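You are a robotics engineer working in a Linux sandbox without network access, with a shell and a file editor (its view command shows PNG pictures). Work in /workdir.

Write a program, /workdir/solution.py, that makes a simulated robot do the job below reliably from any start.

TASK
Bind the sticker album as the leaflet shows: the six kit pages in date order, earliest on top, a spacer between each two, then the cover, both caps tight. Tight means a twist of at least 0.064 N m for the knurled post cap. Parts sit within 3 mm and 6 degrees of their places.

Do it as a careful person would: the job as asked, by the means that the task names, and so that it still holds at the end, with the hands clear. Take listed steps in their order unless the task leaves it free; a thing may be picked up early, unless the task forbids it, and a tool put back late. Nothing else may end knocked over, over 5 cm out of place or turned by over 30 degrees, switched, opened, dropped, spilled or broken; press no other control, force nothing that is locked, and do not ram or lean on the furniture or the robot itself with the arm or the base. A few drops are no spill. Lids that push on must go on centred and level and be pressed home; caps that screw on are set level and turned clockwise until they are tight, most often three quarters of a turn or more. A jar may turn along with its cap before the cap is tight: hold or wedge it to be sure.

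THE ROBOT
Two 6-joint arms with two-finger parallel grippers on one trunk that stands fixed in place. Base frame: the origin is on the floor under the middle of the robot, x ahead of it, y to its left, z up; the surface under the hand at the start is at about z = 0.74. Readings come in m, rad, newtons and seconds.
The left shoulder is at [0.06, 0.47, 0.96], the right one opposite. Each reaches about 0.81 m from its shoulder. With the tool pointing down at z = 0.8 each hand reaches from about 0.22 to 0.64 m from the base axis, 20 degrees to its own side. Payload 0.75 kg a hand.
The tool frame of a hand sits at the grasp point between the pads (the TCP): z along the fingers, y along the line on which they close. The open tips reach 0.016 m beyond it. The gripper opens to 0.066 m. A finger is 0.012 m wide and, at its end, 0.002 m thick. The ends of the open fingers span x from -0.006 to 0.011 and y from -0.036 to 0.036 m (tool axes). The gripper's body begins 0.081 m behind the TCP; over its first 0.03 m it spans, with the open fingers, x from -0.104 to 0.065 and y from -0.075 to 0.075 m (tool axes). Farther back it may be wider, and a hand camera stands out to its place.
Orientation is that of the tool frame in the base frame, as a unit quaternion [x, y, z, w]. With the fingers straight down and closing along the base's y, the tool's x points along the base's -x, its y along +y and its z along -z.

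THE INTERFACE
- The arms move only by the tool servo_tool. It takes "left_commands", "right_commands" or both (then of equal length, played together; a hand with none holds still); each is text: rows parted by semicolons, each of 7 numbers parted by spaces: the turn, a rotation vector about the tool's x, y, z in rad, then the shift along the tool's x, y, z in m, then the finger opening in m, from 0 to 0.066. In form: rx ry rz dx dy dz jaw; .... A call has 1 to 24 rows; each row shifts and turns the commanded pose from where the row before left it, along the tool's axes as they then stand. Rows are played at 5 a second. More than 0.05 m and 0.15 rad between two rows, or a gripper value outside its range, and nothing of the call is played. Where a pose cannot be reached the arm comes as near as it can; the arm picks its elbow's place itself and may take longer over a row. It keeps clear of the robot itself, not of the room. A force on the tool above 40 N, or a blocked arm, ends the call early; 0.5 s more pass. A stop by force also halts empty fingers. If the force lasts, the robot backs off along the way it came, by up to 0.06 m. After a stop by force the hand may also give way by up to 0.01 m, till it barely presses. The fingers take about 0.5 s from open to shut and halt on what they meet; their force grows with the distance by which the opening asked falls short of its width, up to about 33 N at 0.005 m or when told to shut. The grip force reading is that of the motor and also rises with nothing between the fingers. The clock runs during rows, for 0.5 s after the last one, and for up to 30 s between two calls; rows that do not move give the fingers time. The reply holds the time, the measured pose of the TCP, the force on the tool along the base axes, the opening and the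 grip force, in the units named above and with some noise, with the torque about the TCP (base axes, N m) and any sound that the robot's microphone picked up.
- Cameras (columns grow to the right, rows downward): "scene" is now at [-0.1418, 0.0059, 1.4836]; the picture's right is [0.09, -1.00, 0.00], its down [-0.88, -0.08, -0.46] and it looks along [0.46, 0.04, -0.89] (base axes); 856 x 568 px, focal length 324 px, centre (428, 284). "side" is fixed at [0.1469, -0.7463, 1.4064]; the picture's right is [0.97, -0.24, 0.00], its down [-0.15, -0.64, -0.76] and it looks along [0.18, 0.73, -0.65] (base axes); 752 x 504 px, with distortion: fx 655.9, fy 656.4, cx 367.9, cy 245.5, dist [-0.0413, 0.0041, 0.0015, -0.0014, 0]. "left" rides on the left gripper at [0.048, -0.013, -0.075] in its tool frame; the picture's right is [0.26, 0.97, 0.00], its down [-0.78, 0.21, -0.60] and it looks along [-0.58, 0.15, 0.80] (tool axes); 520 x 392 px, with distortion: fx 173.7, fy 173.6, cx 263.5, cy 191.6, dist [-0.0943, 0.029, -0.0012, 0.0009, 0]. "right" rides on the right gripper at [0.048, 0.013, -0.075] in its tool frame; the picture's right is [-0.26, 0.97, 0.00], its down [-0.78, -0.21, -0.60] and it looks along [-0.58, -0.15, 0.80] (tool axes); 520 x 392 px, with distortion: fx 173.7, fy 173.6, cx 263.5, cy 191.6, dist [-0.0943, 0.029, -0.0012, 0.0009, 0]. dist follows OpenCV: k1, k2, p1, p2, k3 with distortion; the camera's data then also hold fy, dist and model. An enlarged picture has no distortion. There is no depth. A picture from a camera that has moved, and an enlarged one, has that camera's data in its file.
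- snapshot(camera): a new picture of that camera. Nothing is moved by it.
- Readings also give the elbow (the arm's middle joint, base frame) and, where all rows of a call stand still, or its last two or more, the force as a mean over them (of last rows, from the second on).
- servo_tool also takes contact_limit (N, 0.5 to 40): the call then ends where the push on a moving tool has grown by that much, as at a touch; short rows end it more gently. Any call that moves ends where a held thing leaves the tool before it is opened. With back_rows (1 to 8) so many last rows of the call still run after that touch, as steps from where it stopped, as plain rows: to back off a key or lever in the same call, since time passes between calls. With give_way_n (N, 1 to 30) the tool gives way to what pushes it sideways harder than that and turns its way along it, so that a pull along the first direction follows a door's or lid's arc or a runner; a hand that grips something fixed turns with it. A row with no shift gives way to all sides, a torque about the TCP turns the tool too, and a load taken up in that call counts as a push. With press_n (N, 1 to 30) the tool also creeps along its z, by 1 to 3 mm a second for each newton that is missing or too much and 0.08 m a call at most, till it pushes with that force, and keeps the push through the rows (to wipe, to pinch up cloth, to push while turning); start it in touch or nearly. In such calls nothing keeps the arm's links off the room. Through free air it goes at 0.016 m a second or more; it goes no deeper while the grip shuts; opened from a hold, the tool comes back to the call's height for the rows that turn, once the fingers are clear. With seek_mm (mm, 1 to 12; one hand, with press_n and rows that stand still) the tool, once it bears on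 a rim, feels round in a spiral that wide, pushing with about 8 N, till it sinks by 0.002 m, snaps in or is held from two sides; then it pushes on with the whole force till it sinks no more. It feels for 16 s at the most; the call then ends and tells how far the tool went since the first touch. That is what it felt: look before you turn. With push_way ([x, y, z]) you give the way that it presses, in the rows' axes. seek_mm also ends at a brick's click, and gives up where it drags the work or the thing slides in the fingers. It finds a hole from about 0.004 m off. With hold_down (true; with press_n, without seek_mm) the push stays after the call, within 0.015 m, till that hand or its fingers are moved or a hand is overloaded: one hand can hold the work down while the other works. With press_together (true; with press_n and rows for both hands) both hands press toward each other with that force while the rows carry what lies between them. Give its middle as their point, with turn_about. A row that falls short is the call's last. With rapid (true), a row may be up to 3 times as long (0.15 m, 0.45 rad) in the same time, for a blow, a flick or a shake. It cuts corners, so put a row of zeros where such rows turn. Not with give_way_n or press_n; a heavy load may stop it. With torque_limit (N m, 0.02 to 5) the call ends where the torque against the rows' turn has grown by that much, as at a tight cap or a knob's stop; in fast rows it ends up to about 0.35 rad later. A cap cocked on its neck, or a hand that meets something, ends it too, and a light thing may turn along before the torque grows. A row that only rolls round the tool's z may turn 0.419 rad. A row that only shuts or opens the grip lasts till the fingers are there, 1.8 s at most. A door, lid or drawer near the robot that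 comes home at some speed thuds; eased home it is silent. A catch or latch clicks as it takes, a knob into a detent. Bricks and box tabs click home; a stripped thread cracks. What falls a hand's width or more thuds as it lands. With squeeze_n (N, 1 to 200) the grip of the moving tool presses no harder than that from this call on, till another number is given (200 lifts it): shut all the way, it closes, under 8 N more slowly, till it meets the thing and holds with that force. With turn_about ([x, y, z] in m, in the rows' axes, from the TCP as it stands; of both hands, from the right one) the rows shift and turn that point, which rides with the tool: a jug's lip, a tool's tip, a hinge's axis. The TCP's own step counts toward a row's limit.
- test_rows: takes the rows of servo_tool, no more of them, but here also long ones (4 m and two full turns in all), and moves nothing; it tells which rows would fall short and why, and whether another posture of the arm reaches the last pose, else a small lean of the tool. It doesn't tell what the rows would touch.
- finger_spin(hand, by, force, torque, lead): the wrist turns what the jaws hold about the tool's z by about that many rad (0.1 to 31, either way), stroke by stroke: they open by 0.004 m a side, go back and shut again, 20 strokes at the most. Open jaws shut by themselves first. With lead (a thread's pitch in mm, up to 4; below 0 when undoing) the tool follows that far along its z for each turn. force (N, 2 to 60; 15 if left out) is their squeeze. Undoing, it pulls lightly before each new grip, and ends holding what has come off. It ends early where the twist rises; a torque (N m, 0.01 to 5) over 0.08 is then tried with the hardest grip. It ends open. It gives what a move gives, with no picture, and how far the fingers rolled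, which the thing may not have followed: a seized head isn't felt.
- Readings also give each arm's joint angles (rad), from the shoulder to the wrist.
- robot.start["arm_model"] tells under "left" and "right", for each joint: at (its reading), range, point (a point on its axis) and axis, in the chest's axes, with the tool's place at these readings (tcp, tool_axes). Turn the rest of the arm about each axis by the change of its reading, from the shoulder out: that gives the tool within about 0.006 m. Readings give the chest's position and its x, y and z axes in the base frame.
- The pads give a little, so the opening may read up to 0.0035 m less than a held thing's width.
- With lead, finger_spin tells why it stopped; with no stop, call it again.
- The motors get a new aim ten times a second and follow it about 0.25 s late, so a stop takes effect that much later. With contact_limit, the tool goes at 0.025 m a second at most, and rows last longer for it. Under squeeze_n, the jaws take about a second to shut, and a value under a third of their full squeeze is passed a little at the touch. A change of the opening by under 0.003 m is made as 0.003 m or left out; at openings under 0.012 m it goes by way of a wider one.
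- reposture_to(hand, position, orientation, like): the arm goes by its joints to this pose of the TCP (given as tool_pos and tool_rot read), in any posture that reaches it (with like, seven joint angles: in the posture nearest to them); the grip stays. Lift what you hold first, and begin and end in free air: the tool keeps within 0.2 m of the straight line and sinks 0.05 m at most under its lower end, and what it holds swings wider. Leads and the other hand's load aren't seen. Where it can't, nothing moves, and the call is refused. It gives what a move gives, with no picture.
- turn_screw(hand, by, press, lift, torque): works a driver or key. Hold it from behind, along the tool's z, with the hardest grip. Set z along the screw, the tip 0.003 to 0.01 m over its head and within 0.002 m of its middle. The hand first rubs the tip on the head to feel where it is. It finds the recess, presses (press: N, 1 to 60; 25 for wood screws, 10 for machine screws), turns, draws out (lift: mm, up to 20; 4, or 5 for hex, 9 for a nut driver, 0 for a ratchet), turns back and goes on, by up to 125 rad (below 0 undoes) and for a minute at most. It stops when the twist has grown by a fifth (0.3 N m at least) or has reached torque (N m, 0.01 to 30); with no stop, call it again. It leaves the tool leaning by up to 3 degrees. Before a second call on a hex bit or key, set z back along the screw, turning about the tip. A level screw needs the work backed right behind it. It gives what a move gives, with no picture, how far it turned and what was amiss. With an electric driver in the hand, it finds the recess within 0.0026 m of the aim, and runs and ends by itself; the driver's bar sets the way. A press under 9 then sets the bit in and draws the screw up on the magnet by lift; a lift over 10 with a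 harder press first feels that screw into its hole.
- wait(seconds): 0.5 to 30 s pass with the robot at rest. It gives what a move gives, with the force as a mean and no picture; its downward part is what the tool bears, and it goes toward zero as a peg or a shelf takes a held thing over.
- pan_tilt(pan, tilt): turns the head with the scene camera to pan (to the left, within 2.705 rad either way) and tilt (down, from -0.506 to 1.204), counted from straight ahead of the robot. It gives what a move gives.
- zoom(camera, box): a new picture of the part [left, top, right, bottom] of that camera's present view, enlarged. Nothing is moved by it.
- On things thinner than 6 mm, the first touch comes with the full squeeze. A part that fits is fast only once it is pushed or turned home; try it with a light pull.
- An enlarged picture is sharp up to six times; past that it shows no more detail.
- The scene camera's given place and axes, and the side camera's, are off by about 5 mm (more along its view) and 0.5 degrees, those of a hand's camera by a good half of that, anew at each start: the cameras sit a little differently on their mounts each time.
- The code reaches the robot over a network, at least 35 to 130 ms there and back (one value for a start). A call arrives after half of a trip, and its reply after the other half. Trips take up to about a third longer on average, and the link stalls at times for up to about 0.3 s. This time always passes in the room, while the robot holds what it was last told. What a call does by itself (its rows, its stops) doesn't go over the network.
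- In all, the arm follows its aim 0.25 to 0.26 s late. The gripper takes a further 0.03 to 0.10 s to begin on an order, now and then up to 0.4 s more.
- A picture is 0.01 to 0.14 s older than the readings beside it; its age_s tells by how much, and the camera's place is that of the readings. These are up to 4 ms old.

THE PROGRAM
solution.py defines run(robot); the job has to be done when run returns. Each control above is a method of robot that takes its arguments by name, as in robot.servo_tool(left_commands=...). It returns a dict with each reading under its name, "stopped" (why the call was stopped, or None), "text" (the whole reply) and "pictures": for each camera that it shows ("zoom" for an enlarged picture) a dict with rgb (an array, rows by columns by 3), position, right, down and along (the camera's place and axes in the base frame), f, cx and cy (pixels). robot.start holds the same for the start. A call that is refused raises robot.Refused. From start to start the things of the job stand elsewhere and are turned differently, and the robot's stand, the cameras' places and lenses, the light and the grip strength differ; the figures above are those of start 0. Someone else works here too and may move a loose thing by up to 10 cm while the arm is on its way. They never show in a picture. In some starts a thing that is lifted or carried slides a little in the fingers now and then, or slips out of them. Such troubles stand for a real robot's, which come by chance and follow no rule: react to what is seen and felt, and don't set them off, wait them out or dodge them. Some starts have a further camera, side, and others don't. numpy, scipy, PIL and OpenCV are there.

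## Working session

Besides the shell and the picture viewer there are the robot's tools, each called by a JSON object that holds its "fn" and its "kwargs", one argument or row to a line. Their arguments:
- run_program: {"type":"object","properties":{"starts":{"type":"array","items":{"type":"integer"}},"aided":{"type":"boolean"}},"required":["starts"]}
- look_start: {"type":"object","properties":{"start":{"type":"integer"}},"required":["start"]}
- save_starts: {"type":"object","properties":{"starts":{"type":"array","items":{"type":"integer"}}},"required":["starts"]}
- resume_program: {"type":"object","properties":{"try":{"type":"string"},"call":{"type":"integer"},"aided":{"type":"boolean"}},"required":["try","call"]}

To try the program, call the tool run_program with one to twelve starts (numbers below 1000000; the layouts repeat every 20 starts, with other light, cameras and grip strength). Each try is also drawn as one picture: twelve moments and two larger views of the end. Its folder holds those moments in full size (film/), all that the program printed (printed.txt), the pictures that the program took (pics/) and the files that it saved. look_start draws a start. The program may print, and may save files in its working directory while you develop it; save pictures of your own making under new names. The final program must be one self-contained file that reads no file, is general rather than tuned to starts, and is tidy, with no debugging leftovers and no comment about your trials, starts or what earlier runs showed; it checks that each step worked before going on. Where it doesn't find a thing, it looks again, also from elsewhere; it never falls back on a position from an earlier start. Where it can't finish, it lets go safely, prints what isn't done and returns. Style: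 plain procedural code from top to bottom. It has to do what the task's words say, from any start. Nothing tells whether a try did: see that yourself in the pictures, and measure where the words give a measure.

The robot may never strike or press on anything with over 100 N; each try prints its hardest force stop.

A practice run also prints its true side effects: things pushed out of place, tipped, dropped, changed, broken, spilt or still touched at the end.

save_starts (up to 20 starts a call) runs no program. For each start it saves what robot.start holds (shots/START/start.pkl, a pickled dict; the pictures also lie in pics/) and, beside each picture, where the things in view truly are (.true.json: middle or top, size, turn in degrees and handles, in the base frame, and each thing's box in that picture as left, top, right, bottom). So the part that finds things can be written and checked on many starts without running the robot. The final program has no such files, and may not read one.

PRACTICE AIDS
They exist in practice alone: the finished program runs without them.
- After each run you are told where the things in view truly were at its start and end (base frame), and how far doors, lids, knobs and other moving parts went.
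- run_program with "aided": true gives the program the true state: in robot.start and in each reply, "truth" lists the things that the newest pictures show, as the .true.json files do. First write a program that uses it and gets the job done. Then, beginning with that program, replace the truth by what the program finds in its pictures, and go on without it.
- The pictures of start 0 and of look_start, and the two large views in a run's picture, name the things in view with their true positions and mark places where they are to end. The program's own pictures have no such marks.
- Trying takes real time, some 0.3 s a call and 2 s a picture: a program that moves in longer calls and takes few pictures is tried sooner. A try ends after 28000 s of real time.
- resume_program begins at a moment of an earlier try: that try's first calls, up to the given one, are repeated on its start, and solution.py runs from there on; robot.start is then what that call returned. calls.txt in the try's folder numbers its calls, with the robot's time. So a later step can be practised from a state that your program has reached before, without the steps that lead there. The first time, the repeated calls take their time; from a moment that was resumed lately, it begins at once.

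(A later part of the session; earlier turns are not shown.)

```bash
cd /workdir && ls dev && wc -l dev/*.py && cat dev/build.sh && cat dev/exp20.py && cat dev/main.py
```

```text
a_geom.py
an1.py
an10.py
an11.py
an12.py
an13.py
an14.py
an15.py
an16.py
an17.py
an18.py
an19.py
an2.py
an20.py
an3.py
an4.py
an5.py
an6.py
an7.py
an8.py
an9.py
b_vis.py
board_test.py
build.sh
c_arm.py
cap_plan_test.py
capyaw.py
cmp_fits.py
collect_fits.py
d_look.py
dbg.py
e_hand.py
exp1.py
exp10.py
exp11.py
exp12.py
exp13.py
exp14.py
exp15.py
exp16.py
exp17.py
exp18.py
exp19.py
exp2.py
exp20.py
exp3.py
exp4.py
exp5.py
exp6.py
exp7.py
exp8.py
exp9.py
f_plan.py
fit0.py
g_stack.py
h_caps.py
kin.py
lagtrace.py
logwrap.py
main.py
moved.py
o1.py
o2.py
pic.py
plan_test.py
relook.py
replay.py
resurvey.py
slide.py
state.py
sum.py
sum2.py
tr.py
util.py
    97 dev/a_geom.py
    16 dev/an1.py
    16 dev/an10.py
    18 dev/an11.py
     9 dev/an12.py
    20 dev/an13.py
    27 dev/an14.py
    17 dev/an15.py
    15 dev/an16.py
    15 dev/an17.py
    13 dev/an18.py
    26 dev/an19.py
    58 dev/an2.py
    22 dev/an20.py
    27 dev/an3.py
    41 dev/an4.py
    26 dev/an5.py
    12 dev/an6.py
    22 dev/an7.py
    31 dev/an8.py
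    14 dev/an9.py
   250 dev/b_vis.py
    23 dev/board_test.py
   225 dev/c_arm.py
    15 dev/cap_plan_test.py
    16 dev/capyaw.py
    17 dev/cmp_fits.py
    15 dev/collect_fits.py
   252 dev/d_look.py
    12 dev/dbg.py
   137 dev/e_hand.py
    33 dev/exp1.py
    69 dev/exp10.py
    72 dev/exp11.py
    70 dev/exp12.py
    50 dev/exp13.py
    19 dev/exp14.py
    25 dev/exp15.py
     9 dev/exp16.py
    64 dev/exp17.py
    27 dev/exp18.py
    20 dev/exp19.py
    30 dev/exp2.py
     9 dev/exp20.py
    27 dev/exp3.py
    16 dev/exp4.py
    88 dev/exp5.py
    38 dev/exp6.py
    37 dev/exp7.py
    48 dev/exp8.py
    50 dev/exp9.py
   128 dev/f_plan.py
    56 dev/fit0.py
   289 dev/g_stack.py
   168 dev/h_caps.py
    25 dev/kin.py
    25 dev/lagtrace.py
    44 dev/logwrap.py
    86 dev/main.py
    14 dev/moved.py
    15 dev/o1.py
    35 dev/o2.py
     5 dev/pic.py
    24 dev/plan_test.py
    18 dev/relook.py
    55 dev/replay.py
    18 dev/resurvey.py
    13 dev/slide.py
    20 dev/state.py
    20 dev/sum.py
    15 dev/sum2.py
     7 dev/tr.py
    41 dev/util.py
  3426 total
#!/bin/bash
# usage: build.sh main_file [nolog]
cd /workdir
cat dev/a_geom.py dev/b_vis.py dev/c_arm.py dev/d_look.py dev/[e-h]_*.py $1 > tmp/all.py
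if [ -z "$2" ]; then cat tmp/all.py dev/dbg.py dev/logwrap.py > solution.py; else grep -v '#dbg$' tmp/all.py > solution.py; fi
python3 -m py_compile solution.py && wc -l solution.py


_bind = bind


def bind(job, wanted, goal):
    if len(job["bound"]) >= PARTS:
        raise Unfinished("enough")
    return _bind(job, wanted, goal)


# ---------------------------------------------------------------- the job

LATEST_FIRST = sorted(PAGES, key=lambda name: PAGES[name][0], reverse=True)
ORDER = [name for page in LATEST_FIRST for name in (page, "spacer")][:-1] + ["cover", "cap", "cap"]


def places(job):
    """Where each part of ORDER is to end. A spacer lies on a page's 1 mm hinge strip; the two are 4 mm thick together."""
    levels = [3 + 4 * number + strip for number in range(len(PAGES)) for strip in (0, 1)][:-1] + [3 + 4 * len(PAGES)]
    return [raised(job["back"], level * MM) for level in levels] + [job["back"] @ flat(0, y, CAP_SEAT) for y in (HOLE_Y, -HOLE_Y)]


def named(job, wanted):
    return [name for name in job["parts"] if name.split()[0] == wanted]


def in_place(job, arm, name, goal):
    """See that a part which has left the hand is on the posts. If it is neither at its place nor lies about, it hangs."""
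    if kind_of(name) == "cap":
        return cap_on_post(job, arm, goal)
    others = len(named(job, name))
    for attempt in range(5):
        if seated(job, name, goal):
            return True
        survey(job)
        if attempt == 2:
            search(job, name)
        if len(named(job, name)) > others:
            return False
        press_down(job, name, goal)
    raise Unfinished("the %s is not at its place on the posts and does not lie about either" % name)


def bind(job, wanted, goal):
    """Bring one part to its place on the posts, starting afresh from a look at the board after any other trip."""
    for arm in job["arms"]:
        arm["misses"] = {"take": 0, "thread": 0}
    for _ in range(12):
        try:
            if not named(job, wanted):
                search(job, wanted)
            arm = named(job, wanted) and carry(job, named(job, wanted), goal)
            if arm and in_place(job, arm, wanted, goal):
                job["bound"][wanted if wanted in (*PAGES, "cover") else "%s bound %d" % (wanted, len(job["bound"]))] = goal
                return
        except (Setback, job["robot"].Refused) as trouble:
            print("Trying again:", trouble)
            clear_hands(job)
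        survey(job)
    raise Unfinished("the %s could not be put on the posts" % wanted)


def tighten(job):
    """Screw both caps down, first the one nearer to a shoulder, since the fingers may have to lean over it for the other.

    The album hides the mat from the hands' cameras here, so they steer by the cover's label too.
    """
    job["marks"].append(moved_edges(job["bound"]["cover"], EDGES["cover"]))
    heights = [screw_down(job, seat) for seat in sorted(places(job)[-2:], key=lambda seat: -abs(seat[1, 3]))]
    if any(height and abs(height - CAP_SEAT) > 0.0018 for height in heights):
        raise Unfinished("a cap is hard to turn but has not gone down to its seat")


def run(robot):
    job = {"robot": robot, "arms": [make_arm(robot.start, name) for name in ("left", "right")],
           "bound": {}, "parts": {}, "risers": [], "wide": {}}
    try:
        for arm in job["arms"]:
            park(job, arm)
            find_fingertips(job, arm)
        views = find_board(job)
        job["parts"] = find_parts(job, views, job["scene"])
        for name, goal in zip(ORDER, places(job)):
            bind(job, name, goal)
            print("On the posts:", name)
        tighten(job)
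        print("Done: the album is bound.")
    except (Unfinished, Setback, robot.Refused) as trouble:
        print("Stopped:", trouble)
        print("Not done:", ", ".join(["putting on " + name for name in ORDER[len(job["bound"]):]] + ["tightening the caps"]))
    try:
        clear_hands(job)
    except (Setback, robot.Refused) as trouble:
        print("Not done: parking the arms, because", trouble)
```

```bash
cd /workdir && (cat dev/main.py; echo; echo "PARTS = 3"; cat dev/exp20.py) > tmp/m.py; dev/build.sh tmp/m.py; cat dev/d_look.py dev/g_stack.py
```

```text
1699 solution.py


# ---------------------------------------------------------------- looking

SURVEY_BOX = (-0.21, 0.23, -0.46, 0.46)      # what is searched, from the middle of the mat


def snapshot(job, camera):
    return view_of(job["robot"].snapshot(camera=camera)["pictures"][camera])


def zoom(job, camera, points):
    """An enlarged picture of these points, given in the camera's frame."""
    wide = job["wide"][camera]
    height, width = wide["rgb"].shape[:2]
    pixels = np.clip(project(wide, np.asarray(points)), 0, (width - 1, height - 1))
    half = np.maximum(np.ptp(pixels, axis=0) / 2, (width / 14, height / 14))
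    middle = np.clip((pixels.min(0) + pixels.max(0)) / 2, half, (width, height) - half)
    box = [int(v) for v in (*(middle - half), *(middle + half))]
    return view_of(job["robot"].zoom(camera=camera, box=box)["pictures"]["zoom"])


def corners(box, z=0.0):
    return np.array([[x, y, z] for x in box[:2] for y in box[2:4]])


def top_view(views, camera, frame, box, size):
    """The pictures redrawn as if seen from above, on the plane of frame; rows run along y, columns along x."""
    x, y = np.meshgrid(np.arange(box[0], box[1], size), np.arange(box[2], box[3], size))
    points = apply(inv(camera) @ frame, np.dstack([x, y, 0 * x]))
    total, count = np.zeros(x.shape + (3,), np.float32), np.zeros(x.shape + (1,), np.float32)
    for view in views:
        pixels = project(view, points)
        blur = 0.35 * np.linalg.norm(np.diff(pixels, axis=1)[len(x) // 2, x.shape[1] // 2]) + 0.1
        shown = in_picture(view, pixels)[..., None]
        total += sample(cv2.GaussianBlur(view["rgb"], (0, 0), blur), pixels) * shown
        count += shown
    return total / np.maximum(count, 1)


def board_pictures(job, name, camera):
    x0, x1, y0, y1 = SURVEY_BOX
    return [zoom(job, name, apply(inv(camera) @ job["board"], corners(half))) for half in ((x0, x1, y0, 0.01), (x0, x1, -0.01, y1))]


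def fit_board(job, views, camera, spread):
    """The board's pose in the camera's frame, or None. Its grid repeats, so the fit is begun from several places."""
    guess = inv(camera) @ job["board"]
    shifts = [np.zeros(3)] + [way * size * axis for size, axis in zip(spread, np.eye(3)) if size > MM for way in (-0.7, 0.7)]
    fits = [fit_edges(views, EDGES["board"], guess @ pose(shift), spread, (0.007, 0.004, 0.002, 0.0015), guess) for shift in shifts]
    T, _, _, fitted = max(fits, key=lambda fit: fit[3].sum())
    return T if fitted.sum() > 150 and fitted[EDGES["board"][:, 9] == WOOD_EDGE].mean() > 0.3 else None


def find_board(job):
    """Find the blue mat with the scene camera, and that camera's true pose over it. The mat's length tells its distance."""
    robot = job["robot"]
    for pan, tilt in ((0.0, 0.92), (0.25, 0.8), (-0.25, 1.05)):
        robot.pan_tilt(pan=pan, tilt=tilt)
        view = job["wide"]["scene"] = snapshot(job, "scene")
        box, size = (0.15, 0.95, -0.7, 0.7), 0.002
        red, _, blue = np.moveaxis(top_view([view], view["read"], flat(0, 0, MAT_Z), box, size), 2, 0)
        mask = cv2.morphologyEx(((blue > 1.2 * red + 4) & (blue > 35)).astype(np.uint8), cv2.MORPH_OPEN, np.ones((3, 3)))
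        outlines = cv2.findContours(mask, cv2.RETR_EXTERNAL, cv2.CHAIN_APPROX_SIMPLE)[0]
        if not outlines:
            continue
        rim = cv2.boxPoints(cv2.minAreaRect(max(outlines, key=cv2.contourArea))) * size + (box[0], box[2])
        short, long = sorted((rim[1] - rim[0], rim[2] - rim[1]), key=np.linalg.norm)
        scale, eye = np.clip(2 * MAT_HALF[1] / (np.linalg.norm(long) + 2 * size), 0.96, 1.04), view["read"][:3, 3]
        middle = flat(*(eye + scale * (np.r_[rim.mean(0), MAT_Z] - eye)), np.arctan(short[1] / short[0]))
        job["board"] = middle @ flat(scale * np.linalg.norm(short) / 2 + 1.5 * size - MAT_HALF[0], 0, 0)
        views = board_pictures(job, "scene", view["read"])
        T = fit_board(job, views, view["read"], [0.01] * 3 + [0.7 * DEG] * 3)
        if T is not None:
            seen = view["read"] @ T
            job["board"] = flat(seen[0, 3], seen[1, 3], MAT_Z, yaw_of(seen))
            job["scene"] = job["board"] @ inv(T)
            job["back"] = job["board"] @ flat(*JIG_ON_MAT, 0)
            job["marks"] = [moved_edges(job["board"], EDGES["board"])]
            return views
    raise Unfinished("the board was not found")


def matches(image, name, size, count):
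    """The best places (score, x, y, yaw) of a part's pattern in a top view of SURVEY_BOX."""
    kind = kind_of(name)
    x0, x1, _, y1, _ = OUTLINE[kind]
    middle = (x0 + x1) / 2
    radius = int(np.hypot((x1 - x0) / 2 + 6, y1 + 6) * MM / size) + 1
    u, v = np.meshgrid(*[np.arange(-radius, radius + 1) * size / MM] * 2)
    channels = slice(0, 3 if kind == "cover" else 1)
    features = colour_features(image)[..., channels]
    energy = (features ** 2).sum(2)
    best, best_yaw = np.full(image.shape[:2], -1.0), np.zeros(image.shape[:2])
    for yaw in np.arange(0, 180 if kind == "spacer" else 360, 4) * DEG:
        x, y = middle + u * np.cos(yaw) + v * np.sin(yaw), v * np.cos(yaw) - u * np.sin(yaw)
        mask = inside(OUTLINE[kind], x, y, 5 if kind == "spacer" else 0).astype(np.float32)
        colour = paint(name, x, y)
        pattern = colour_features(np.where(np.isnan(colour), np.float32(MAT), colour))[..., channels]
        pattern = (pattern - pattern[mask > 0].mean(0)) * mask[..., None]
        product, spread = 0, cv2.filter2D(energy, -1, mask)
        for k in range(pattern.shape[2]):
            product = product + cv2.filter2D(features[..., k], -1, pattern[..., k])
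            spread -= cv2.filter2D(features[..., k], -1, mask) ** 2 / mask.sum()
        score = product / np.sqrt((pattern ** 2).sum() * (np.maximum(spread, 0) + 200 * mask.sum()))
        best_yaw[score > best] = yaw
        best = np.maximum(best, score)
    places = []
    for _ in range(count):
        row, column = np.unravel_index(best.argmax(), best.shape)
        yaw = wrap(best_yaw[row, column])
        centre = flat(SURVEY_BOX[0] + column * size, SURVEY_BOX[2] + row * size, 0, yaw)
        places.append((best[row, column], centre @ flat(-middle * MM, 0, 0)))
        cv2.circle(best, (int(column), int(row)), int(0.014 / size), -1, -1)
    return places


def fit_flat_part(views, camera, kind, T, spread, reaches=(0.004, 0.002, 0.001)):
    """Refine a part's pose T. Gives the pose, which of its edges fitted, and their share of those in view."""
    centre = flat(EDGES[kind][:, 0].mean(), 0, 0)
    seen, _, shown, fitted = fit_edges(views, moved_edges(inv(centre), EDGES[kind]), inv(camera) @ T @ centre, spread, reaches)
    return camera @ seen @ inv(centre), fitted, fitted.sum() / max(shown.sum(), 1)


def frame_colour(views, camera, T):
    """A page's colour between its white panels, as a share of their white."""
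    border = [[x, y, 4] for x in (-14.5, -43.8, -78.4, -112.5, -149) for y in range(-20, 21, 5)]
    white = [[x, y, 4] for x in (-49, -74, -83, -108, -117, -142) for y in range(-16, 17, 4)]
    found = []
    for points in (border, white):
        pixels = [project(view, apply(inv(camera) @ T, np.array(points) * MM)) for view in views]
        found.append(np.median(np.vstack([sample(view["rgb"], p[:, None])[in_picture(view, p), 0]
                                          for view, p in zip(views, pixels)]), axis=0))
    return found[0] / found[1]


def hue_and_value(share):
    return np.r_[(share - share.mean()) / np.linalg.norm(share - share.mean()), share.max()]


def over_posts(job, camera, T):
    """A pose seen from afar, slid along the line of sight to the posts' line, in the back cover's frame."""
    ray = inv(job["back"])[:3, :3] @ (T[:3, 3] - camera[:3, 3])
    local = inv(job["back"]) @ T
    return nudged(local, np.r_[-ray * local[0, 3] / ray[0], 0, 0, 0])


def turned_round(kind, T):
    """The pose in which a part looks much the same the other way round: for a page, turned about its middle sheet."""
    return T @ flat(sum(PANELS[2][:2]) * MM * (kind == "page"), 0, 0, np.pi)


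def on_posts(job, camera, kind, T):
    """Whether a part is on the posts. One that hangs there at a slant may have been fitted the wrong way round."""
    return any(abs(local[1, 3]) < 0.004 and -0.002 < local[2, 3] < POST_TOP and abs(local[1, 0]) < 0.08
               for local in (over_posts(job, camera, U) for U in (T, turned_round(kind, T))))


def centre_of(name, T):
    return apply(T, (sum(OUTLINE[kind_of(name)][:2]) / 2 * MM, 0, 0))


def covered(points, margin, things):
    """Which points lie over or under one of the things, each a (name, pose)."""
    result = np.zeros(points.shape[:-1], bool)
    for name, T in things:
        local = apply(inv(T), points) / MM
        result |= inside(OUTLINE[kind_of(name)], local[..., 0], local[..., 1], margin / MM)
    return result


def levelled(job, views, camera, name, T):
    """Depth is what a far camera sees worst: put a part that lies level onto its riser or onto the mat."""
    middle = centre_of(name, T)
    on_riser = not job["risers"] or any(np.linalg.norm(centre_of(*riser)[:2] - middle[:2]) < 0.012 for riser in job["risers"])
    z = MAT_Z + RISER * on_riser
    if tilt_of(T) > 2 * DEG or abs(middle[2] - z) > 0.0055:
        return T
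    ray = middle - camera[:3, 3]
    guess = flat(*(T[:3, 3] + ray * (z - middle[2]) / ray[2])[:2], z, yaw_of(T))
    return fit_flat_part(views, camera, kind_of(name), guess, [0.004, 0.004, 1e-5, 1e-4, 1e-4, 0.05], (0.002, 0.001))[0]


def find_flat_parts(job, views, camera):
    """Poses of the pages, the cover and the spacers that lie about, by kind."""
    size = 0.002
    image = top_view(views, camera, raised(job["board"], 0.010), SURVEY_BOX, size)
    found = {"page": [], "cover": [], "spacer": []}
    for name, count in (("red", 20), ("cover", 3), ("spacer", 12)):
        kind = kind_of(name)
        tries = []
        for score, place in matches(image, name, size, count):
            if score > 0.45 and centre_of(name, place)[0] < LEAFLET_X - 0.015:
                guess = raised(job["board"] @ place, RISER - 0.001)
                for T in (guess, turned_round(kind, guess)) if kind == "page" else (guess,):
                    T, fitted, share = fit_flat_part(views, camera, kind, T, [0.004, 0.004, 0.004, 0.02, 0.02, 0.05])
                    tries.append((fitted.mean() + 0.2 * score, T, fitted, share))
        for _, T, fitted, share in sorted(tries, key=lambda t: -t[0]):
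            taken = covered(apply(T, EDGES[kind][:, :3]), 0.003, [(name, U) for U in found[kind]])
            if share > 0.5 and (fitted & ~taken).mean() > 0.35:
                found[kind].append(T)
    return {kind: [levelled(job, views, camera, kind, T) for T in poses if not on_posts(job, camera, kind, T)]
            for kind, poses in found.items()}


def find_caps(job, views, camera, others):
    """Rough places of the brass caps that stand about."""
    size, frame = 0.001, raised(job["board"], CAP_HEIGHT / 2)
    red, green, blue = np.moveaxis(top_view(views, camera, frame, SURVEY_BOX, size), 2, 0)
    x, y = np.meshgrid(np.arange(*SURVEY_BOX[:2], size), np.arange(*SURVEY_BOX[2:], size))
    points = apply(frame, np.dstack([x, y, 0 * x]))
    behind = hidden(points.reshape(-1, 3), camera[:3, 3], [(kind_of(name), T) for name, T in job["bound"].items()])
    free = ~covered(points, 0.006, others) & ~behind.reshape(x.shape) & (x < LEAFLET_X)
    brass = (blue < 0.55 * green) & (green > 0.62 * red) & (green < red) & (red > 30) & free
    shape = cv2.getStructuringElement(cv2.MORPH_ELLIPSE, (21, 17)).astype(np.float32)
    ring = np.pad(shape, 6) / shape.sum() * 1.4 - 0.4 / shape.sum()
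    score = cv2.filter2D(brass.astype(np.float32), -1, ring)
    caps = []
    while score.max() > 0.35 and len(caps) < 2:
        row, column = np.unravel_index(score.argmax(), score.shape)
        print("cap score", score.max())  #dbg
        caps.append(job["board"] @ flat(x[row, column], y[row, column], 0))
        cv2.circle(score, (int(column), int(row)), 14, 0, -1)
    return caps


def find_parts(job, views, camera):
    """The poses of all loose parts in these pictures, by name; the pages are told apart by their colours."""
    loose = find_flat_parts(job, views, camera)
    parts = {"cover": T for T in loose["cover"][:1]}
    parts.update({"spacer %d" % k: T for k, T in enumerate(loose["spacer"])})
    names = [name for name in PAGES if name not in job["bound"]]
    if loose["page"] and names:
        cost = [[np.linalg.norm(hue_and_value(frame_colour(views, camera, T))
                                - hue_and_value(np.divide(PAGES[name][1], WHITE))) ** 2 for name in names] for T in loose["page"]]
        parts.update({names[n]: loose["page"][p] for p, n in zip(*linear_sum_assignment(cost)) if cost[p][n] < 0.4})
    job["risers"] = job["risers"] or list(parts.items())
    caps = find_caps(job, views, camera, [("back", job["back"]), *parts.items()])
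    parts.update({"cap %d" % k: T for k, T in enumerate(caps)})
    print("  parts", "; ".join("%s %s %s" % (n, ((inv(job["board"]) @ T)[:3, 3] / MM).round(), (rotvec(inv(job["board"]) @ T) / DEG).round()) for n, T in parts.items()))  #dbg
    return parts


def survey(job):
    """Find all loose parts anew with the scene camera."""
    for arm in job["arms"]:
        park(job, arm)
    views = board_pictures(job, "scene", job["scene"])
    T = fit_board(job, views, job["scene"], [0.003, 0.003, 1e-5, 1e-5, 1e-5, 0.5 * DEG])
    if T is not None:
        job["scene"] = job["board"] @ inv(T)
    job["parts"] = find_parts(job, views, job["scene"])


# ---------------------------------------------------------------- pages, spacers and cover

SQUEEZE = 14
CARRY_Z = MAT_Z + POST_TOP + 0.022
TIP_CORNERS = np.array([[-0.005, 0, 0], [0.005, 0, 0]])
CLOSE_BOX = {"page": (-112, 12, -30, 30), "spacer": (-16, 16, -36, 36), "cover": (-65, 12, -34, 34), "cap": (-16, 16, -16, 16)}


def lowest_tip(tips):
    return apply(tips, TIP_CORNERS)[:, 2].min()


def held_pose(arm):
    return tips_of(arm) @ arm["grip"]


def rise(job, arm, z=CARRY_Z):
    here = tips_of(arm)
    if here[2, 3] < z - 0.005:
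        move(job, arm, at_height(here, z), step=0.015)


def go_over(job, arm, tips, opening=OPEN):
    """Clear the way, and bring the open hand over a pose, at a height that passes all on the board."""
    for other in job["arms"]:
        if other is not arm:
            park(job, other)
    rise(job, arm)
    arm["jaw"] = opening
    move(job, arm, at_height(tips, CARRY_Z + (0.015 if arm["known"] else 0.035)))


def sure_look(job, arm):
    """Look; if the board isn't made out, look again from higher up."""
    for _ in range(3):
        if look(job, arm):
            return
        move(job, arm, raised(tips_of(arm), 0.02))
    raise Setback("the %s hand's camera does not find the board" % arm["name"])


def close_views(job, arm, name, T):
    """The last picture of the hand's camera, and an enlarged one of the part at T."""
    points = np.vstack([corners(CLOSE_BOX[kind_of(name)], z) for z in (0, OUTLINE[kind_of(name)][4])]) * MM
    return [job["wide"][arm["name"]], zoom(job, arm["name"], apply(inv(camera_of(arm)) @ T, points))]


def find_lying(job, arm, name, T, spread):
    """The pose of a part that should lie about at T, seen with the hand's camera, or None."""
    sure_look(job, arm)
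    U, share = fit_near(close_views(job, arm, name, T), camera_of(arm), name, T, spread, (inv(T) @ tips_of(arm))[0, 3] * (name in PAGES))
    print("  lying", name, "%.2f" % share, (gap(U, T) / UNITS).round(1))  #dbg
    return U if share > 0.6 else None


def check_grip(job, arm):
    """Look, and see how the held part sits in the fingers. Gives how it has shifted, or None if it isn't seen there."""
    look(job, arm)
    name, T = arm["held"], held_pose(arm)
    U, share = fit_near(close_views(job, arm, name, T), camera_of(arm), name, T,
                        (0.004, 0.0003, 0.002, *((0.5 * DEG, DEG) if kind_of(name) == "cap" else (2 * DEG, 6 * DEG)), 0.7 * DEG), inv(arm["grip"])[0, 3])
    print("  grip %.2f" % share, (gap(U, T) / UNITS).round(1))  #dbg
    if share < 0.55:
        return None
    arm["grip"] = inv(tips_of(arm)) @ U
    return gap(U, T)


def let_go(job, arm):
    arm["held"] = None
    set_jaw(job, arm, min(arm["width"] + 0.014, OPEN))
    rise(job, arm)


def clear_hands(job):
    for arm in job["arms"]:
        if arm["held"] or not arm["parked"]:
            let_go(job, arm)
        park(job, arm)


def sink(job, arm, tips, step=0.004, slack=0.001):
    """Go down to a pose, and on for as long as friction keeps the hand above it."""
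    stop = move(job, arm, tips, step=step)
    extra = 0.0
    for _ in range(3):
        short = tips_of(arm)[2, 3] - tips[2, 3]
        if stop or short < slack or arm["force"][2] > 7:
            break
        extra += short
        stop = move(job, arm, raised(tips, -extra), step=0.01)
    print("  sunk", (gap(tips_of(arm), tips) / UNITS).round(1), "extra %.1f" % (extra / MM), arm["force"])  #dbg
    return stop


def grip_pose(job, name, T, grip):
    """The fingertips' pose on a lying part: a little below its underside, or else on what lies under it."""
    tips = T @ grip
    floor = min(floor_under(job, name, T, grip[None])[0], tips[2, 3] + 0.001)
    return tips if kind_of(name) == "cap" else raised(tips, max(tips[2, 3] - 0.004, floor + 0.0003) - lowest_tip(tips))


def take(job, arm, name, T, grip):
    """Pick a part up by its side edges. False if it wasn't there or didn't come up."""
    width = 2 * OUTLINE[kind_of(name)][3] * MM
    go_over(job, arm, T @ grip, min(width + 0.016, OPEN))
    sure_look(job, arm)
    for attempt in range(5):
        tips = T @ grip
        stop = settle(job, arm, raised(tips, tips[2, 3] + (0.013 if attempt == 0 else 0.009) - lowest_tip(tips)))
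        T = None if stop else find_lying(job, arm, name, T, (0.004, 0.004, 0.003, 2 * DEG, 2 * DEG, 3 * DEG))
        if T is None:
            break
        if tilt_of(T) < 3 * DEG:
            T = flat(*T[:2, 3], apply(T, (grip[0, 3], 0, 0))[2], yaw_of(T))
        miss = gap(tips_of(arm), T @ grip)
        print("  over", (miss / UNITS).round(1))  #dbg
        if np.linalg.norm(miss[:2]) < 0.002 and abs(miss[5]) < 1.5 * DEG:
            break
    else:
        T = None
    if T is None:
        rise(job, arm)
        return False
    tips = grip_pose(job, name, T, grip)
    sink(job, arm, tips)
    set_jaw(job, arm, 0.0, squeeze_n=200 if kind_of(name) == "cap" else SQUEEZE)
    print("  width %.1f" % (arm["width"] / MM))  #dbg
    if abs(arm["width"] - width + 0.001) > 0.003:
        let_go(job, arm)
        return False
    seen = inv(tips_of(arm)) @ T
    arm["held"], arm["grip"] = name, pose(seen[:3, 3] * (1, 0, 1), (0, rotvec(seen[:3, :3] @ DOWN)[1], 0)) @ pose(turn=DOWN)
    del job["parts"][name]
    if move(job, arm, raised(tips_of(arm), 0.016), step=0.008) or check_grip(job, arm) is None:
        sink(job, arm, raised(tips, 0.002))
        let_go(job, arm)
        return False
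    return True


def lowest_point(name):
    return -0.003 if name == "cover" else 0.0


def hover(name):
    """How high a part is lined up over the posts. A cap needs more room: the thread holds it from the first touch."""
    return POST_TOP - lowest_point(name) + (0.0055 if kind_of(name) == "cap" else 0.003)


def lost(arm):
    return arm["width"] < 2 * OUTLINE[kind_of(arm["held"])][3] * MM - 0.006


def bring(job, arm, T, trust):
    """Settle the held part at a pose. False if the hand was stopped, or would have no room as the part sits in the fingers."""
    tips = T @ inv(arm["grip"])
    return strain(job, arm, tips[None])[0] < np.inf and not settle(job, arm, tips, trust)


def line_up(job, arm, posts):
    """Bring the held part's holes to just over the posts."""
    over = raised(posts, hover(arm["held"]))
    for attempt in range(12):
        if not bring(job, arm, over, max(1 / (attempt + 2), 0.25)):
            return False
        for looked in (False, True):
            miss = gap(held_pose(arm), over)
            error = np.hypot(abs(miss[0]) + HOLE_Y * abs(miss[5]), miss[1])
            print("  lined", looked, (miss / UNITS).round(1))  #dbg
            if error > 0.0005 + 0.0001 * attempt or abs(miss[2]) > 0.0017 + 0.0001 * attempt or abs(miss[4]) > 3 * DEG:
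                break
            if looked:
                return True
            if check_grip(job, arm) is None:
                return False
    return False


def lower(job, arm, T):
    """Bring the held part a few millimetres down toward T with no joint turning back, which friction would make inexact."""
    here, way = held_pose(arm), np.where(arm["way"] < 0, -1, 1)
    tool, J = forward(arm, arm["q"])
    J[:3] += np.cross(J[3:].T, here[:3, 3] - tool[:3, 3]).T
    weight = np.array([1, 1, 0.5, 0.02, 0.02, 0.03])
    step = way * nnls(np.vstack([weight[:, None] * J * way, 0.01 * np.eye(6)]), np.r_[weight * gap(T, here), np.zeros(6)])[0]
    step_to(job, arm, arm["q"] + step)


def thread(job, arm, posts):
    """Bring the held part's holes down over the posts, tapping anew while a rim rests on a post's tip."""
    low, is_cap = lowest_point(arm["held"]), kind_of(arm["held"]) == "cap"
    over = at_height(posts, CARRY_Z + 0.004)
    if move(job, arm, at_height(held_pose(arm), over[2, 3]) @ inv(arm["grip"]), over @ inv(arm["grip"])):
        return False
    if check_grip(job, arm) is None:
        return False
    for tap in range(8):
        if not bring(job, arm, raised(posts, hover(arm["held"]) + 0.007), 0.8 if tap == 0 else 0.3):
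            return False
        if (tap == 0 and check_grip(job, arm) is None) or not line_up(job, arm, posts):
            return False
        grip = arm["grip"]
        for depth, enough in ((0.0055, 0.002), (0.010, 0.0015)) if is_cap else ((0.0045, 0.0035), (0.0065, 0.0025)):
            lower(job, arm, raised(posts, POST_TOP - depth - low) @ inv(grip) @ arm["grip"])
            hand = gap(held_pose(arm), posts)  #dbg
            shift = None if lost(arm) else check_grip(job, arm)
            if shift is None:
                return False
            short = held_pose(arm)[2, 3] + low - posts[2, 3] - POST_TOP
            print("TAP", arm["held"], tap, depth, (hand / UNITS).round(1), (gap(held_pose(arm), posts) / UNITS).round(1), arm["force"])  #dbg
            if short < -enough:
                return True
            if not is_cap and abs(shift[4]) > 1.5 * DEG and short > -0.0015:
                break
    return False


def set_down(job, arm, place, grip):
    """Lower the held part onto a place. One that has swung far in the fingers is left to flatten as it lands."""
    def target():
        tips = place @ inv(arm["grip"])
        if strain(job, arm, tips[None])[0] == np.inf:
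            tips = place @ grip
        return raised(tips, max(MAT_Z + 0.0015 - lowest_tip(tips), 0.001))

    rise(job, arm)
    move(job, arm, at_height(target(), CARRY_Z))
    for clearance in (0.012, 0.006):
        if lost(arm):
            return
        check_grip(job, arm)
        settle(job, arm, raised(target(), clearance))
    sink(job, arm, target(), slack=0.0015)


def carry(job, names, goal):
    """Make one trip with one of these parts. Gives the arm if the part may now be on the posts."""
    name, arm, T, grip, target, direct = plan_carry(job, names, goal)
    try:
        if not take(job, arm, name, T, grip):
            return None
    except Setback:
        arm["misses"]["take"] += 1
        raise
    try:
        threaded = direct and thread(job, arm, at_height(target, MAT_Z))
    except Setback:
        threaded = False
    arm["misses"]["thread"] += direct and not threaded
    gone = threaded or lost(arm)
    try:
        if not gone:
            set_down(job, arm, T if direct else target, grip)
    except Setback:
        gone = True
    let_go(job, arm)
    return arm if gone else None


def seated(job, name, goal):
    """Whether the scene camera shows the part at its place in the album."""
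    for arm in job["arms"]:
        park(job, arm)
    view = zoom(job, "scene", apply(inv(job["scene"]) @ job["back"], corners((-0.19, 0.08, -0.06, 0.06), 0.01)))
    T, _, share = fit_flat_part([view], job["scene"], kind_of(name), goal, [0.0007, 0.002, 0.003, 0.03, 0.02, 0.03])
    miss = gap(over_posts(job, job["scene"], T), inv(job["back"]) @ goal)
    print("SEATED", name, "%.2f" % share, (miss / UNITS).round(1))  #dbg
    return share > 0.6 and abs(miss[1]) < 0.0025 and abs(miss[2]) < 0.002 and abs(miss[5]) < 4 * DEG


def press_down(job, name, goal):
    """Push a part that hangs on the posts down. The fingertips pass outside the posts and so meet its higher end first."""
    level = goal @ flat(-0.003, 0, 0.001 if name in PAGES else 0.003)
    poses = np.array([level @ pose(turn=leaning(0, pitch * DEG)) @ flat(-0.005, 0, 0) for pitch in range(12, 49, 3)])
    arm = min(job["arms"], key=lambda arm: strain(job, arm, poses, True).min())
    tips = poses[strain(job, arm, poses, True).argmin()]
    go_over(job, arm, tips, 2 * HOLE_Y + 0.010)
    for clearance in (0.014, 0.007):
        sure_look(job, arm)
        settle(job, arm, at_height(tips, MAT_Z + POST_TOP + clearance))
    sure_look(job, arm)
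    for z in np.linspace(MAT_Z + POST_TOP - 0.004, tips[2, 3] - 0.003, 5):
        if move(job, arm, at_height(tips, z), step=0.003) or arm["force"][2] > 10:
            break
        print("  pressed", (gap(tips_of(arm), tips) / UNITS).round(1), arm["force"])  #dbg
    rise(job, arm)
```

{"fn": "run_program", "kwargs": {
  "starts": [2004,2002]
}}

```text
start 2004: the program ran to its end; ended at 156 s after 150 calls; force stops 0; side effects: none; picture: runs/041_start2004/film.png
truly, at the start (base frame, m): green winter kit page middle [0.441, 0.2, 0.759], turned -90.0 degrees; spacer strip middle [0.29, 0.28, 0.758], turned -90.0 degrees; purple moon kit page middle [0.441, -0.24, 0.759], turned -90.0 degrees; spacer strip middle [0.29, 0.19, 0.758], turned -90.0 degrees; orange pumpkin kit page middle [0.441, 0.024, 0.759], turned -90.0 degrees; spacer strip middle [0.29, 0.1, 0.758], turned -90.0 degrees; brown acorn kit page middle [0.441, 0.288, 0.759], turned -90.0 degrees; spacer strip middle [0.29, -0.23, 0.758], turned -90.0 degrees; blue school kit page middle [0.441, -0.328, 0.759], turned -90.0 degrees; spacer strip middle [0.29, -0.32, 0.758], turned -90.0 degrees; red apple kit page middle [0.441, 0.112, 0.759], turned -90.0 degrees; album front cover middle [0.447, -0.152, 0.757], turned -90.0 degrees; knurled post cap middle [0.285, -0.029, 0.756], turned 90.0 degrees; knurled post cap middle [0.285, -0.099, 0.756], turned 90.0 degrees; album board middle [0.39, -0.02, 0.748], turned -90.0 degrees; album back cover middle [0.44, -0.064, 0.769], turned -90.0 degrees
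truly, at the end (base frame, m): green winter kit page middle [0.441, -0.065, 0.754], turned -90.0 degrees; spacer strip middle [0.29, 0.28, 0.758], turned -90.0 degrees; purple moon kit page middle [0.441, -0.064, 0.758], turned -89.0 degrees; spacer strip middle [0.29, 0.19, 0.758], turned -90.0 degrees; orange pumpkin kit page middle [0.441, 0.024, 0.759], turned -90.0 degrees; spacer strip middle [0.29, 0.1, 0.758], turned -90.0 degrees; brown acorn kit page middle [0.441, 0.288, 0.759], turned -90.0 degrees; spacer strip middle [0.519, -0.064, 0.755], turned -90.0 degrees; blue school kit page middle [0.441, -0.328, 0.759], turned -90.0 degrees; spacer strip middle [0.29, -0.32, 0.758], turned -90.0 degrees; red apple kit page middle [0.441, 0.112, 0.759], turned -90.0 degrees; album front cover middle [0.447, -0.152, 0.757], turned -90.0 degrees; knurled post cap middle [0.285, -0.029, 0.756], turned 90.0 degrees; knurled post cap middle [0.285, -0.099, 0.756], turned 90.0 degrees
150 Not done: putting on spacer, putting on orange, putting on spacer, putting on brown, putting on spacer, putting on blue, putting on spacer, putting on red, putting on cover, putting on cap, putting on cap, tightening the caps

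start 2002: the program ran to its end; ended at 154 s after 145 calls; force stops 0; side effects: none; picture: runs/041_start2002/film.png
truly, at the start (base frame, m): green winter kit page middle [0.491, 0.3, 0.759], turned -90.0 degrees; spacer strip middle [0.34, 0.38, 0.758], turned -90.0 degrees; purple moon kit page middle [0.491, -0.14, 0.759], turned -90.0 degrees; spacer strip middle [0.34, 0.29, 0.758], turned -90.0 degrees; orange pumpkin kit page middle [0.491, 0.124, 0.759], turned -90.0 degrees; spacer strip middle [0.34, 0.2, 0.758], turned -90.0 degrees; brown acorn kit page middle [0.491, 0.388, 0.759], turned -90.0 degrees; spacer strip middle [0.34, -0.13, 0.758], turned -90.0 degrees; blue school kit page middle [0.491, -0.228, 0.759], turned -90.0 degrees; spacer strip middle [0.34, -0.22, 0.758], turned -90.0 degrees; red apple kit page middle [0.491, 0.212, 0.759], turned -90.0 degrees; album front cover middle [0.497, -0.052, 0.757], turned -90.0 degrees; knurled post cap middle [0.335, 0.071, 0.756], turned 90.0 degrees; knurled post cap middle [0.335, 0.015, 0.756], turned -111.0 degrees; album board middle [0.44, 0.08, 0.748], turned -90.0 degrees; album back cover middle [0.49, 0.036, 0.769], turned -90.0 degrees
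truly, at the end (base frame, m): green winter kit page middle [0.491, 0.036, 0.754], turned -90.0 degrees; spacer strip middle [0.34, 0.38, 0.758], turned -90.0 degrees; purple moon kit page middle [0.491, 0.037, 0.758], turned -90.0 degrees; spacer strip middle [0.34, 0.29, 0.758], turned -90.0 degrees; orange pumpkin kit page middle [0.491, 0.124, 0.759], turned -90.0 degrees; spacer strip middle [0.57, 0.036, 0.755], turned -91.0 degrees; brown acorn kit page middle [0.491, 0.388, 0.759], turned -90.0 degrees; spacer strip middle [0.34, -0.13, 0.758], turned -90.0 degrees; blue school kit page middle [0.491, -0.228, 0.759], turned -90.0 degrees; spacer strip middle [0.34, -0.22, 0.758], turned -90.0 degrees; red apple kit page middle [0.491, 0.212, 0.759], turned -90.0 degrees; album front cover middle [0.497, -0.052, 0.757], turned -90.0 degrees; knurled post cap middle [0.335, 0.071, 0.756], turned 90.0 degrees; knurled post cap middle [0.335, 0.015, 0.756], turned -111.0 degrees
145 Not done: putting on spacer, putting on orange, putting on spacer, putting on brown, putting on spacer, putting on blue, putting on spacer, putting on red, putting on cover, putting on cap, putting on cap, tightening the caps
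```

```bash
cd /workdir && for r in 2004 2002; do echo == $r; grep -E "TAP|SEATED|lying|grip|Trying|parts" runs/041_start$r/debug.txt | cut -c1-200 | head -80; done
```

```text
== 2004
  16   parts cover [ 129. -132.    8.] [ 0.  0. -0.]; spacer 0 [-100.  210.    8.] [ -0.  -0. 180.]; spacer 1 [-100.  120.    8.] [ 0. -0.  0.]; spacer 2 [-100.  300.    8.] [ 0. -0. -0.]; spacer 3 [-
  24   lying green 0.96 [ 0.5  0.3 -0.2  0.  -0.1  0.1]
  29   lying green 0.98 [-0.  -0.2  0.3  0.  -0.1 -0. ]
  34   grip 0.98 [ 0.8  2.8  1.2  0.3 -0.2  1.4]
  37   grip 1.00 [ 0.1  0.1 -0.   0.  -0.   0. ]
  42   grip 1.00 [-0.1 -0.   0.1  0.  -0.   0. ]
  59   grip 1.00 [ 0.1 -0.1  1.1 -0.1 -0.5 -0. ]
  63   grip 0.98 [-0. -0.  0. -0. -0. -0.]
  63 TAP green 0 0.0045 [-0.1  0.7 35.9 -0.1 -0.5  0.1] [-0.   0.3 35.6 -0.  -0.6 -0. ] [ 0.5 -0.6  0.9]
  67 SEATED green 1.00 [0.  0.2 0.2 0.2 0.  0.5]
  74   lying spacer 4 1.00 [-0.   0.   0.1 -0.1 -0.5  0.1]
  79   lying spacer 4 1.00 [-0.   0.   0.  -0.1 -0.5  0. ]
  84   grip 0.98 [ 0.3  0.  -0.1 -0.1 -0.3 -0.1]
  87   grip 0.95 [ 0.  -0.  -0.   0.2  0.1  0.2]
  92   grip 0.87 [-0.2 -0.   0.2  0.3  0.1  0.3]
  97   grip 0.93 [ 0.1  0.1 -0.1 -0.2 -0.1 -0.2]
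 101   grip 0.91 [ 0.  -0.  -0.1 -0.2  0.1 -0.1]
 101 TAP spacer 4 0 0.0045 [-0.1  0.7 36.4 -0.  -0.2 -0.4] [-0.2  0.6 36.3 -0.2 -0.3 -0.5] [1.4 0.2 0.5]
 105 SEATED spacer 0.87 [ 0.   0.1  0.2 -0.1  0.3  0.4]
 112   lying purple 1.00 [-0.   0.   0.3  0.1 -0.3  0.1]
 117   lying purple 1.00 [ 0.1  0.1  0.4  0.1 -0.3  0. ]
 123   grip 1.00 [ 0.1 -0.3  0.3 -0.4 -0.2 -0.2]
 126   grip 1.00 [ 0. -0. -0. -0.  0. -0.]
 131   grip 1.00 [-0.  0.  0.  0. -0.  0.]
 142   grip 1.00 [ 0.   0.   0.1  0.  -0.1  0. ]
 146   grip 1.00 [ 0.  0.  0. -0. -0.  0.]
 146 TAP purple 0 0.0045 [-0.6 -0.1 35.2 -0.2  0.1 -0.1] [-0.3 -0.4 35.3 -0.2 -0.  -0.2] [-1.3 -0.1  0.4]
 150 SEATED purple 1.00 [ 0.   0.8 -0.   0.2 -0.   0.6]
== 2002
  16   parts cover [ 129. -132.    8.] [-0.  0. -0.]; spacer 0 [-100.  120.    8.] [ -0.  -0. 180.]; spacer 1 [-100. -210.    8.] [   0.   -0. -180.]; spacer 2 [-100.  300.    8.] [ 0. -0.  0.]; space
  24   lying green 1.00 [ 0.2  0.   0.2 -0.1 -0.3 -0. ]
  29   lying green 1.00 [ 0.  -0.   0.3 -0.1 -0.3 -0. ]
  34   grip 1.00 [ 0.1  1.   0.5  0.1 -0.3  0.7]
  37   grip 1.00 [ 0.  0. -0.  0.  0. -0.]
  42   grip 1.00 [-0. -0.  0.  0.  0. -0.]
  47   grip 1.00 [ 0.  0. -0. -0.  0.  0.]
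  51   grip 1.00 [ 0.  0.  0.  0. -0.  0.]
  51 TAP green 0 0.0045 [-0.3 -0.4 35.5 -0.   0.  -0.3] [-0.1 -0.3 35.4  0.1 -0.  -0.3] [ 0.8 -0.9  1.5]
  55 SEATED green 1.00 [ 0.   0.2  0.2 -0.  -0.   0.3]
  62   lying spacer 0 0.98 [ 0.   0.1 -0.   0.1 -0.4  0.1]
  67   lying spacer 0 0.98 [ 0.  -0.   0.   0.1 -0.3  0. ]
  72   grip 0.96 [ 0.3  0.1  0.4  0.1 -0.   0.6]
  75   grip 0.85 [-0.  0. -0. -0. -0. -0.]
  80   grip 0.89 [ 0.  -0.  -0.   0.   0.2  0. ]
  88   grip 0.87 [ 0.1 -0.  -0.1  0.2 -0.1  0.5]
  92   grip 0.80 [-0.  -0.   0.  -0.1 -0.  -0.3]
  92 TAP spacer 0 0 0.0045 [-0.8 -0.  36.4  0.3 -0.   0.3] [-0.6  0.1 36.2  0.2 -0.1  0. ] [-0.1 -0.3  0.3]
  96 SEATED spacer 0.85 [ 0.  -0.1  0.5  0.3 -0.1 -0.6]
 103   lying purple 1.00 [ 0.5 -0.1 -0.   0.  -0.1 -0. ]
 108   lying purple 1.00 [-0.1 -0.   0.1  0.  -0.1  0. ]
 114   grip 1.00 [ 0.7 -1.8  0.7  0.4 -0.3 -0.8]
 117   grip 1.00 [ 0.1 -0.1 -0.  -0.  -0.  -0. ]
 122   grip 1.00 [-0.  0. -0. -0.  0.  0.]
 133   grip 1.00 [-0.   0.1  0.5  0.1 -0.2  0. ]
 137   grip 1.00 [ 0.  0. -0. -0.  0.  0.]
 137 TAP purple 0 0.0045 [ 0.5  0.8 37.4  0.  -0.1  0.2] [-0.1  0.8 37.1 -0.   0.   0.2] [-2.3 -4.4  1.3]
 141   grip 1.00 [-0.  0. -0. -0.  0.  0.]
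 141 TAP purple 0 0.0065 [ 0.7  1.1 35.  -0.1 -0.2  0.2] [ 0.   1.3 34.2 -0.2  0.   0.3] [-3.5 -5.5  1. ]
 145 SEATED purple 1.00 [ 0.   0.1 -0.1 -0.3 -0.  -0.5]
```

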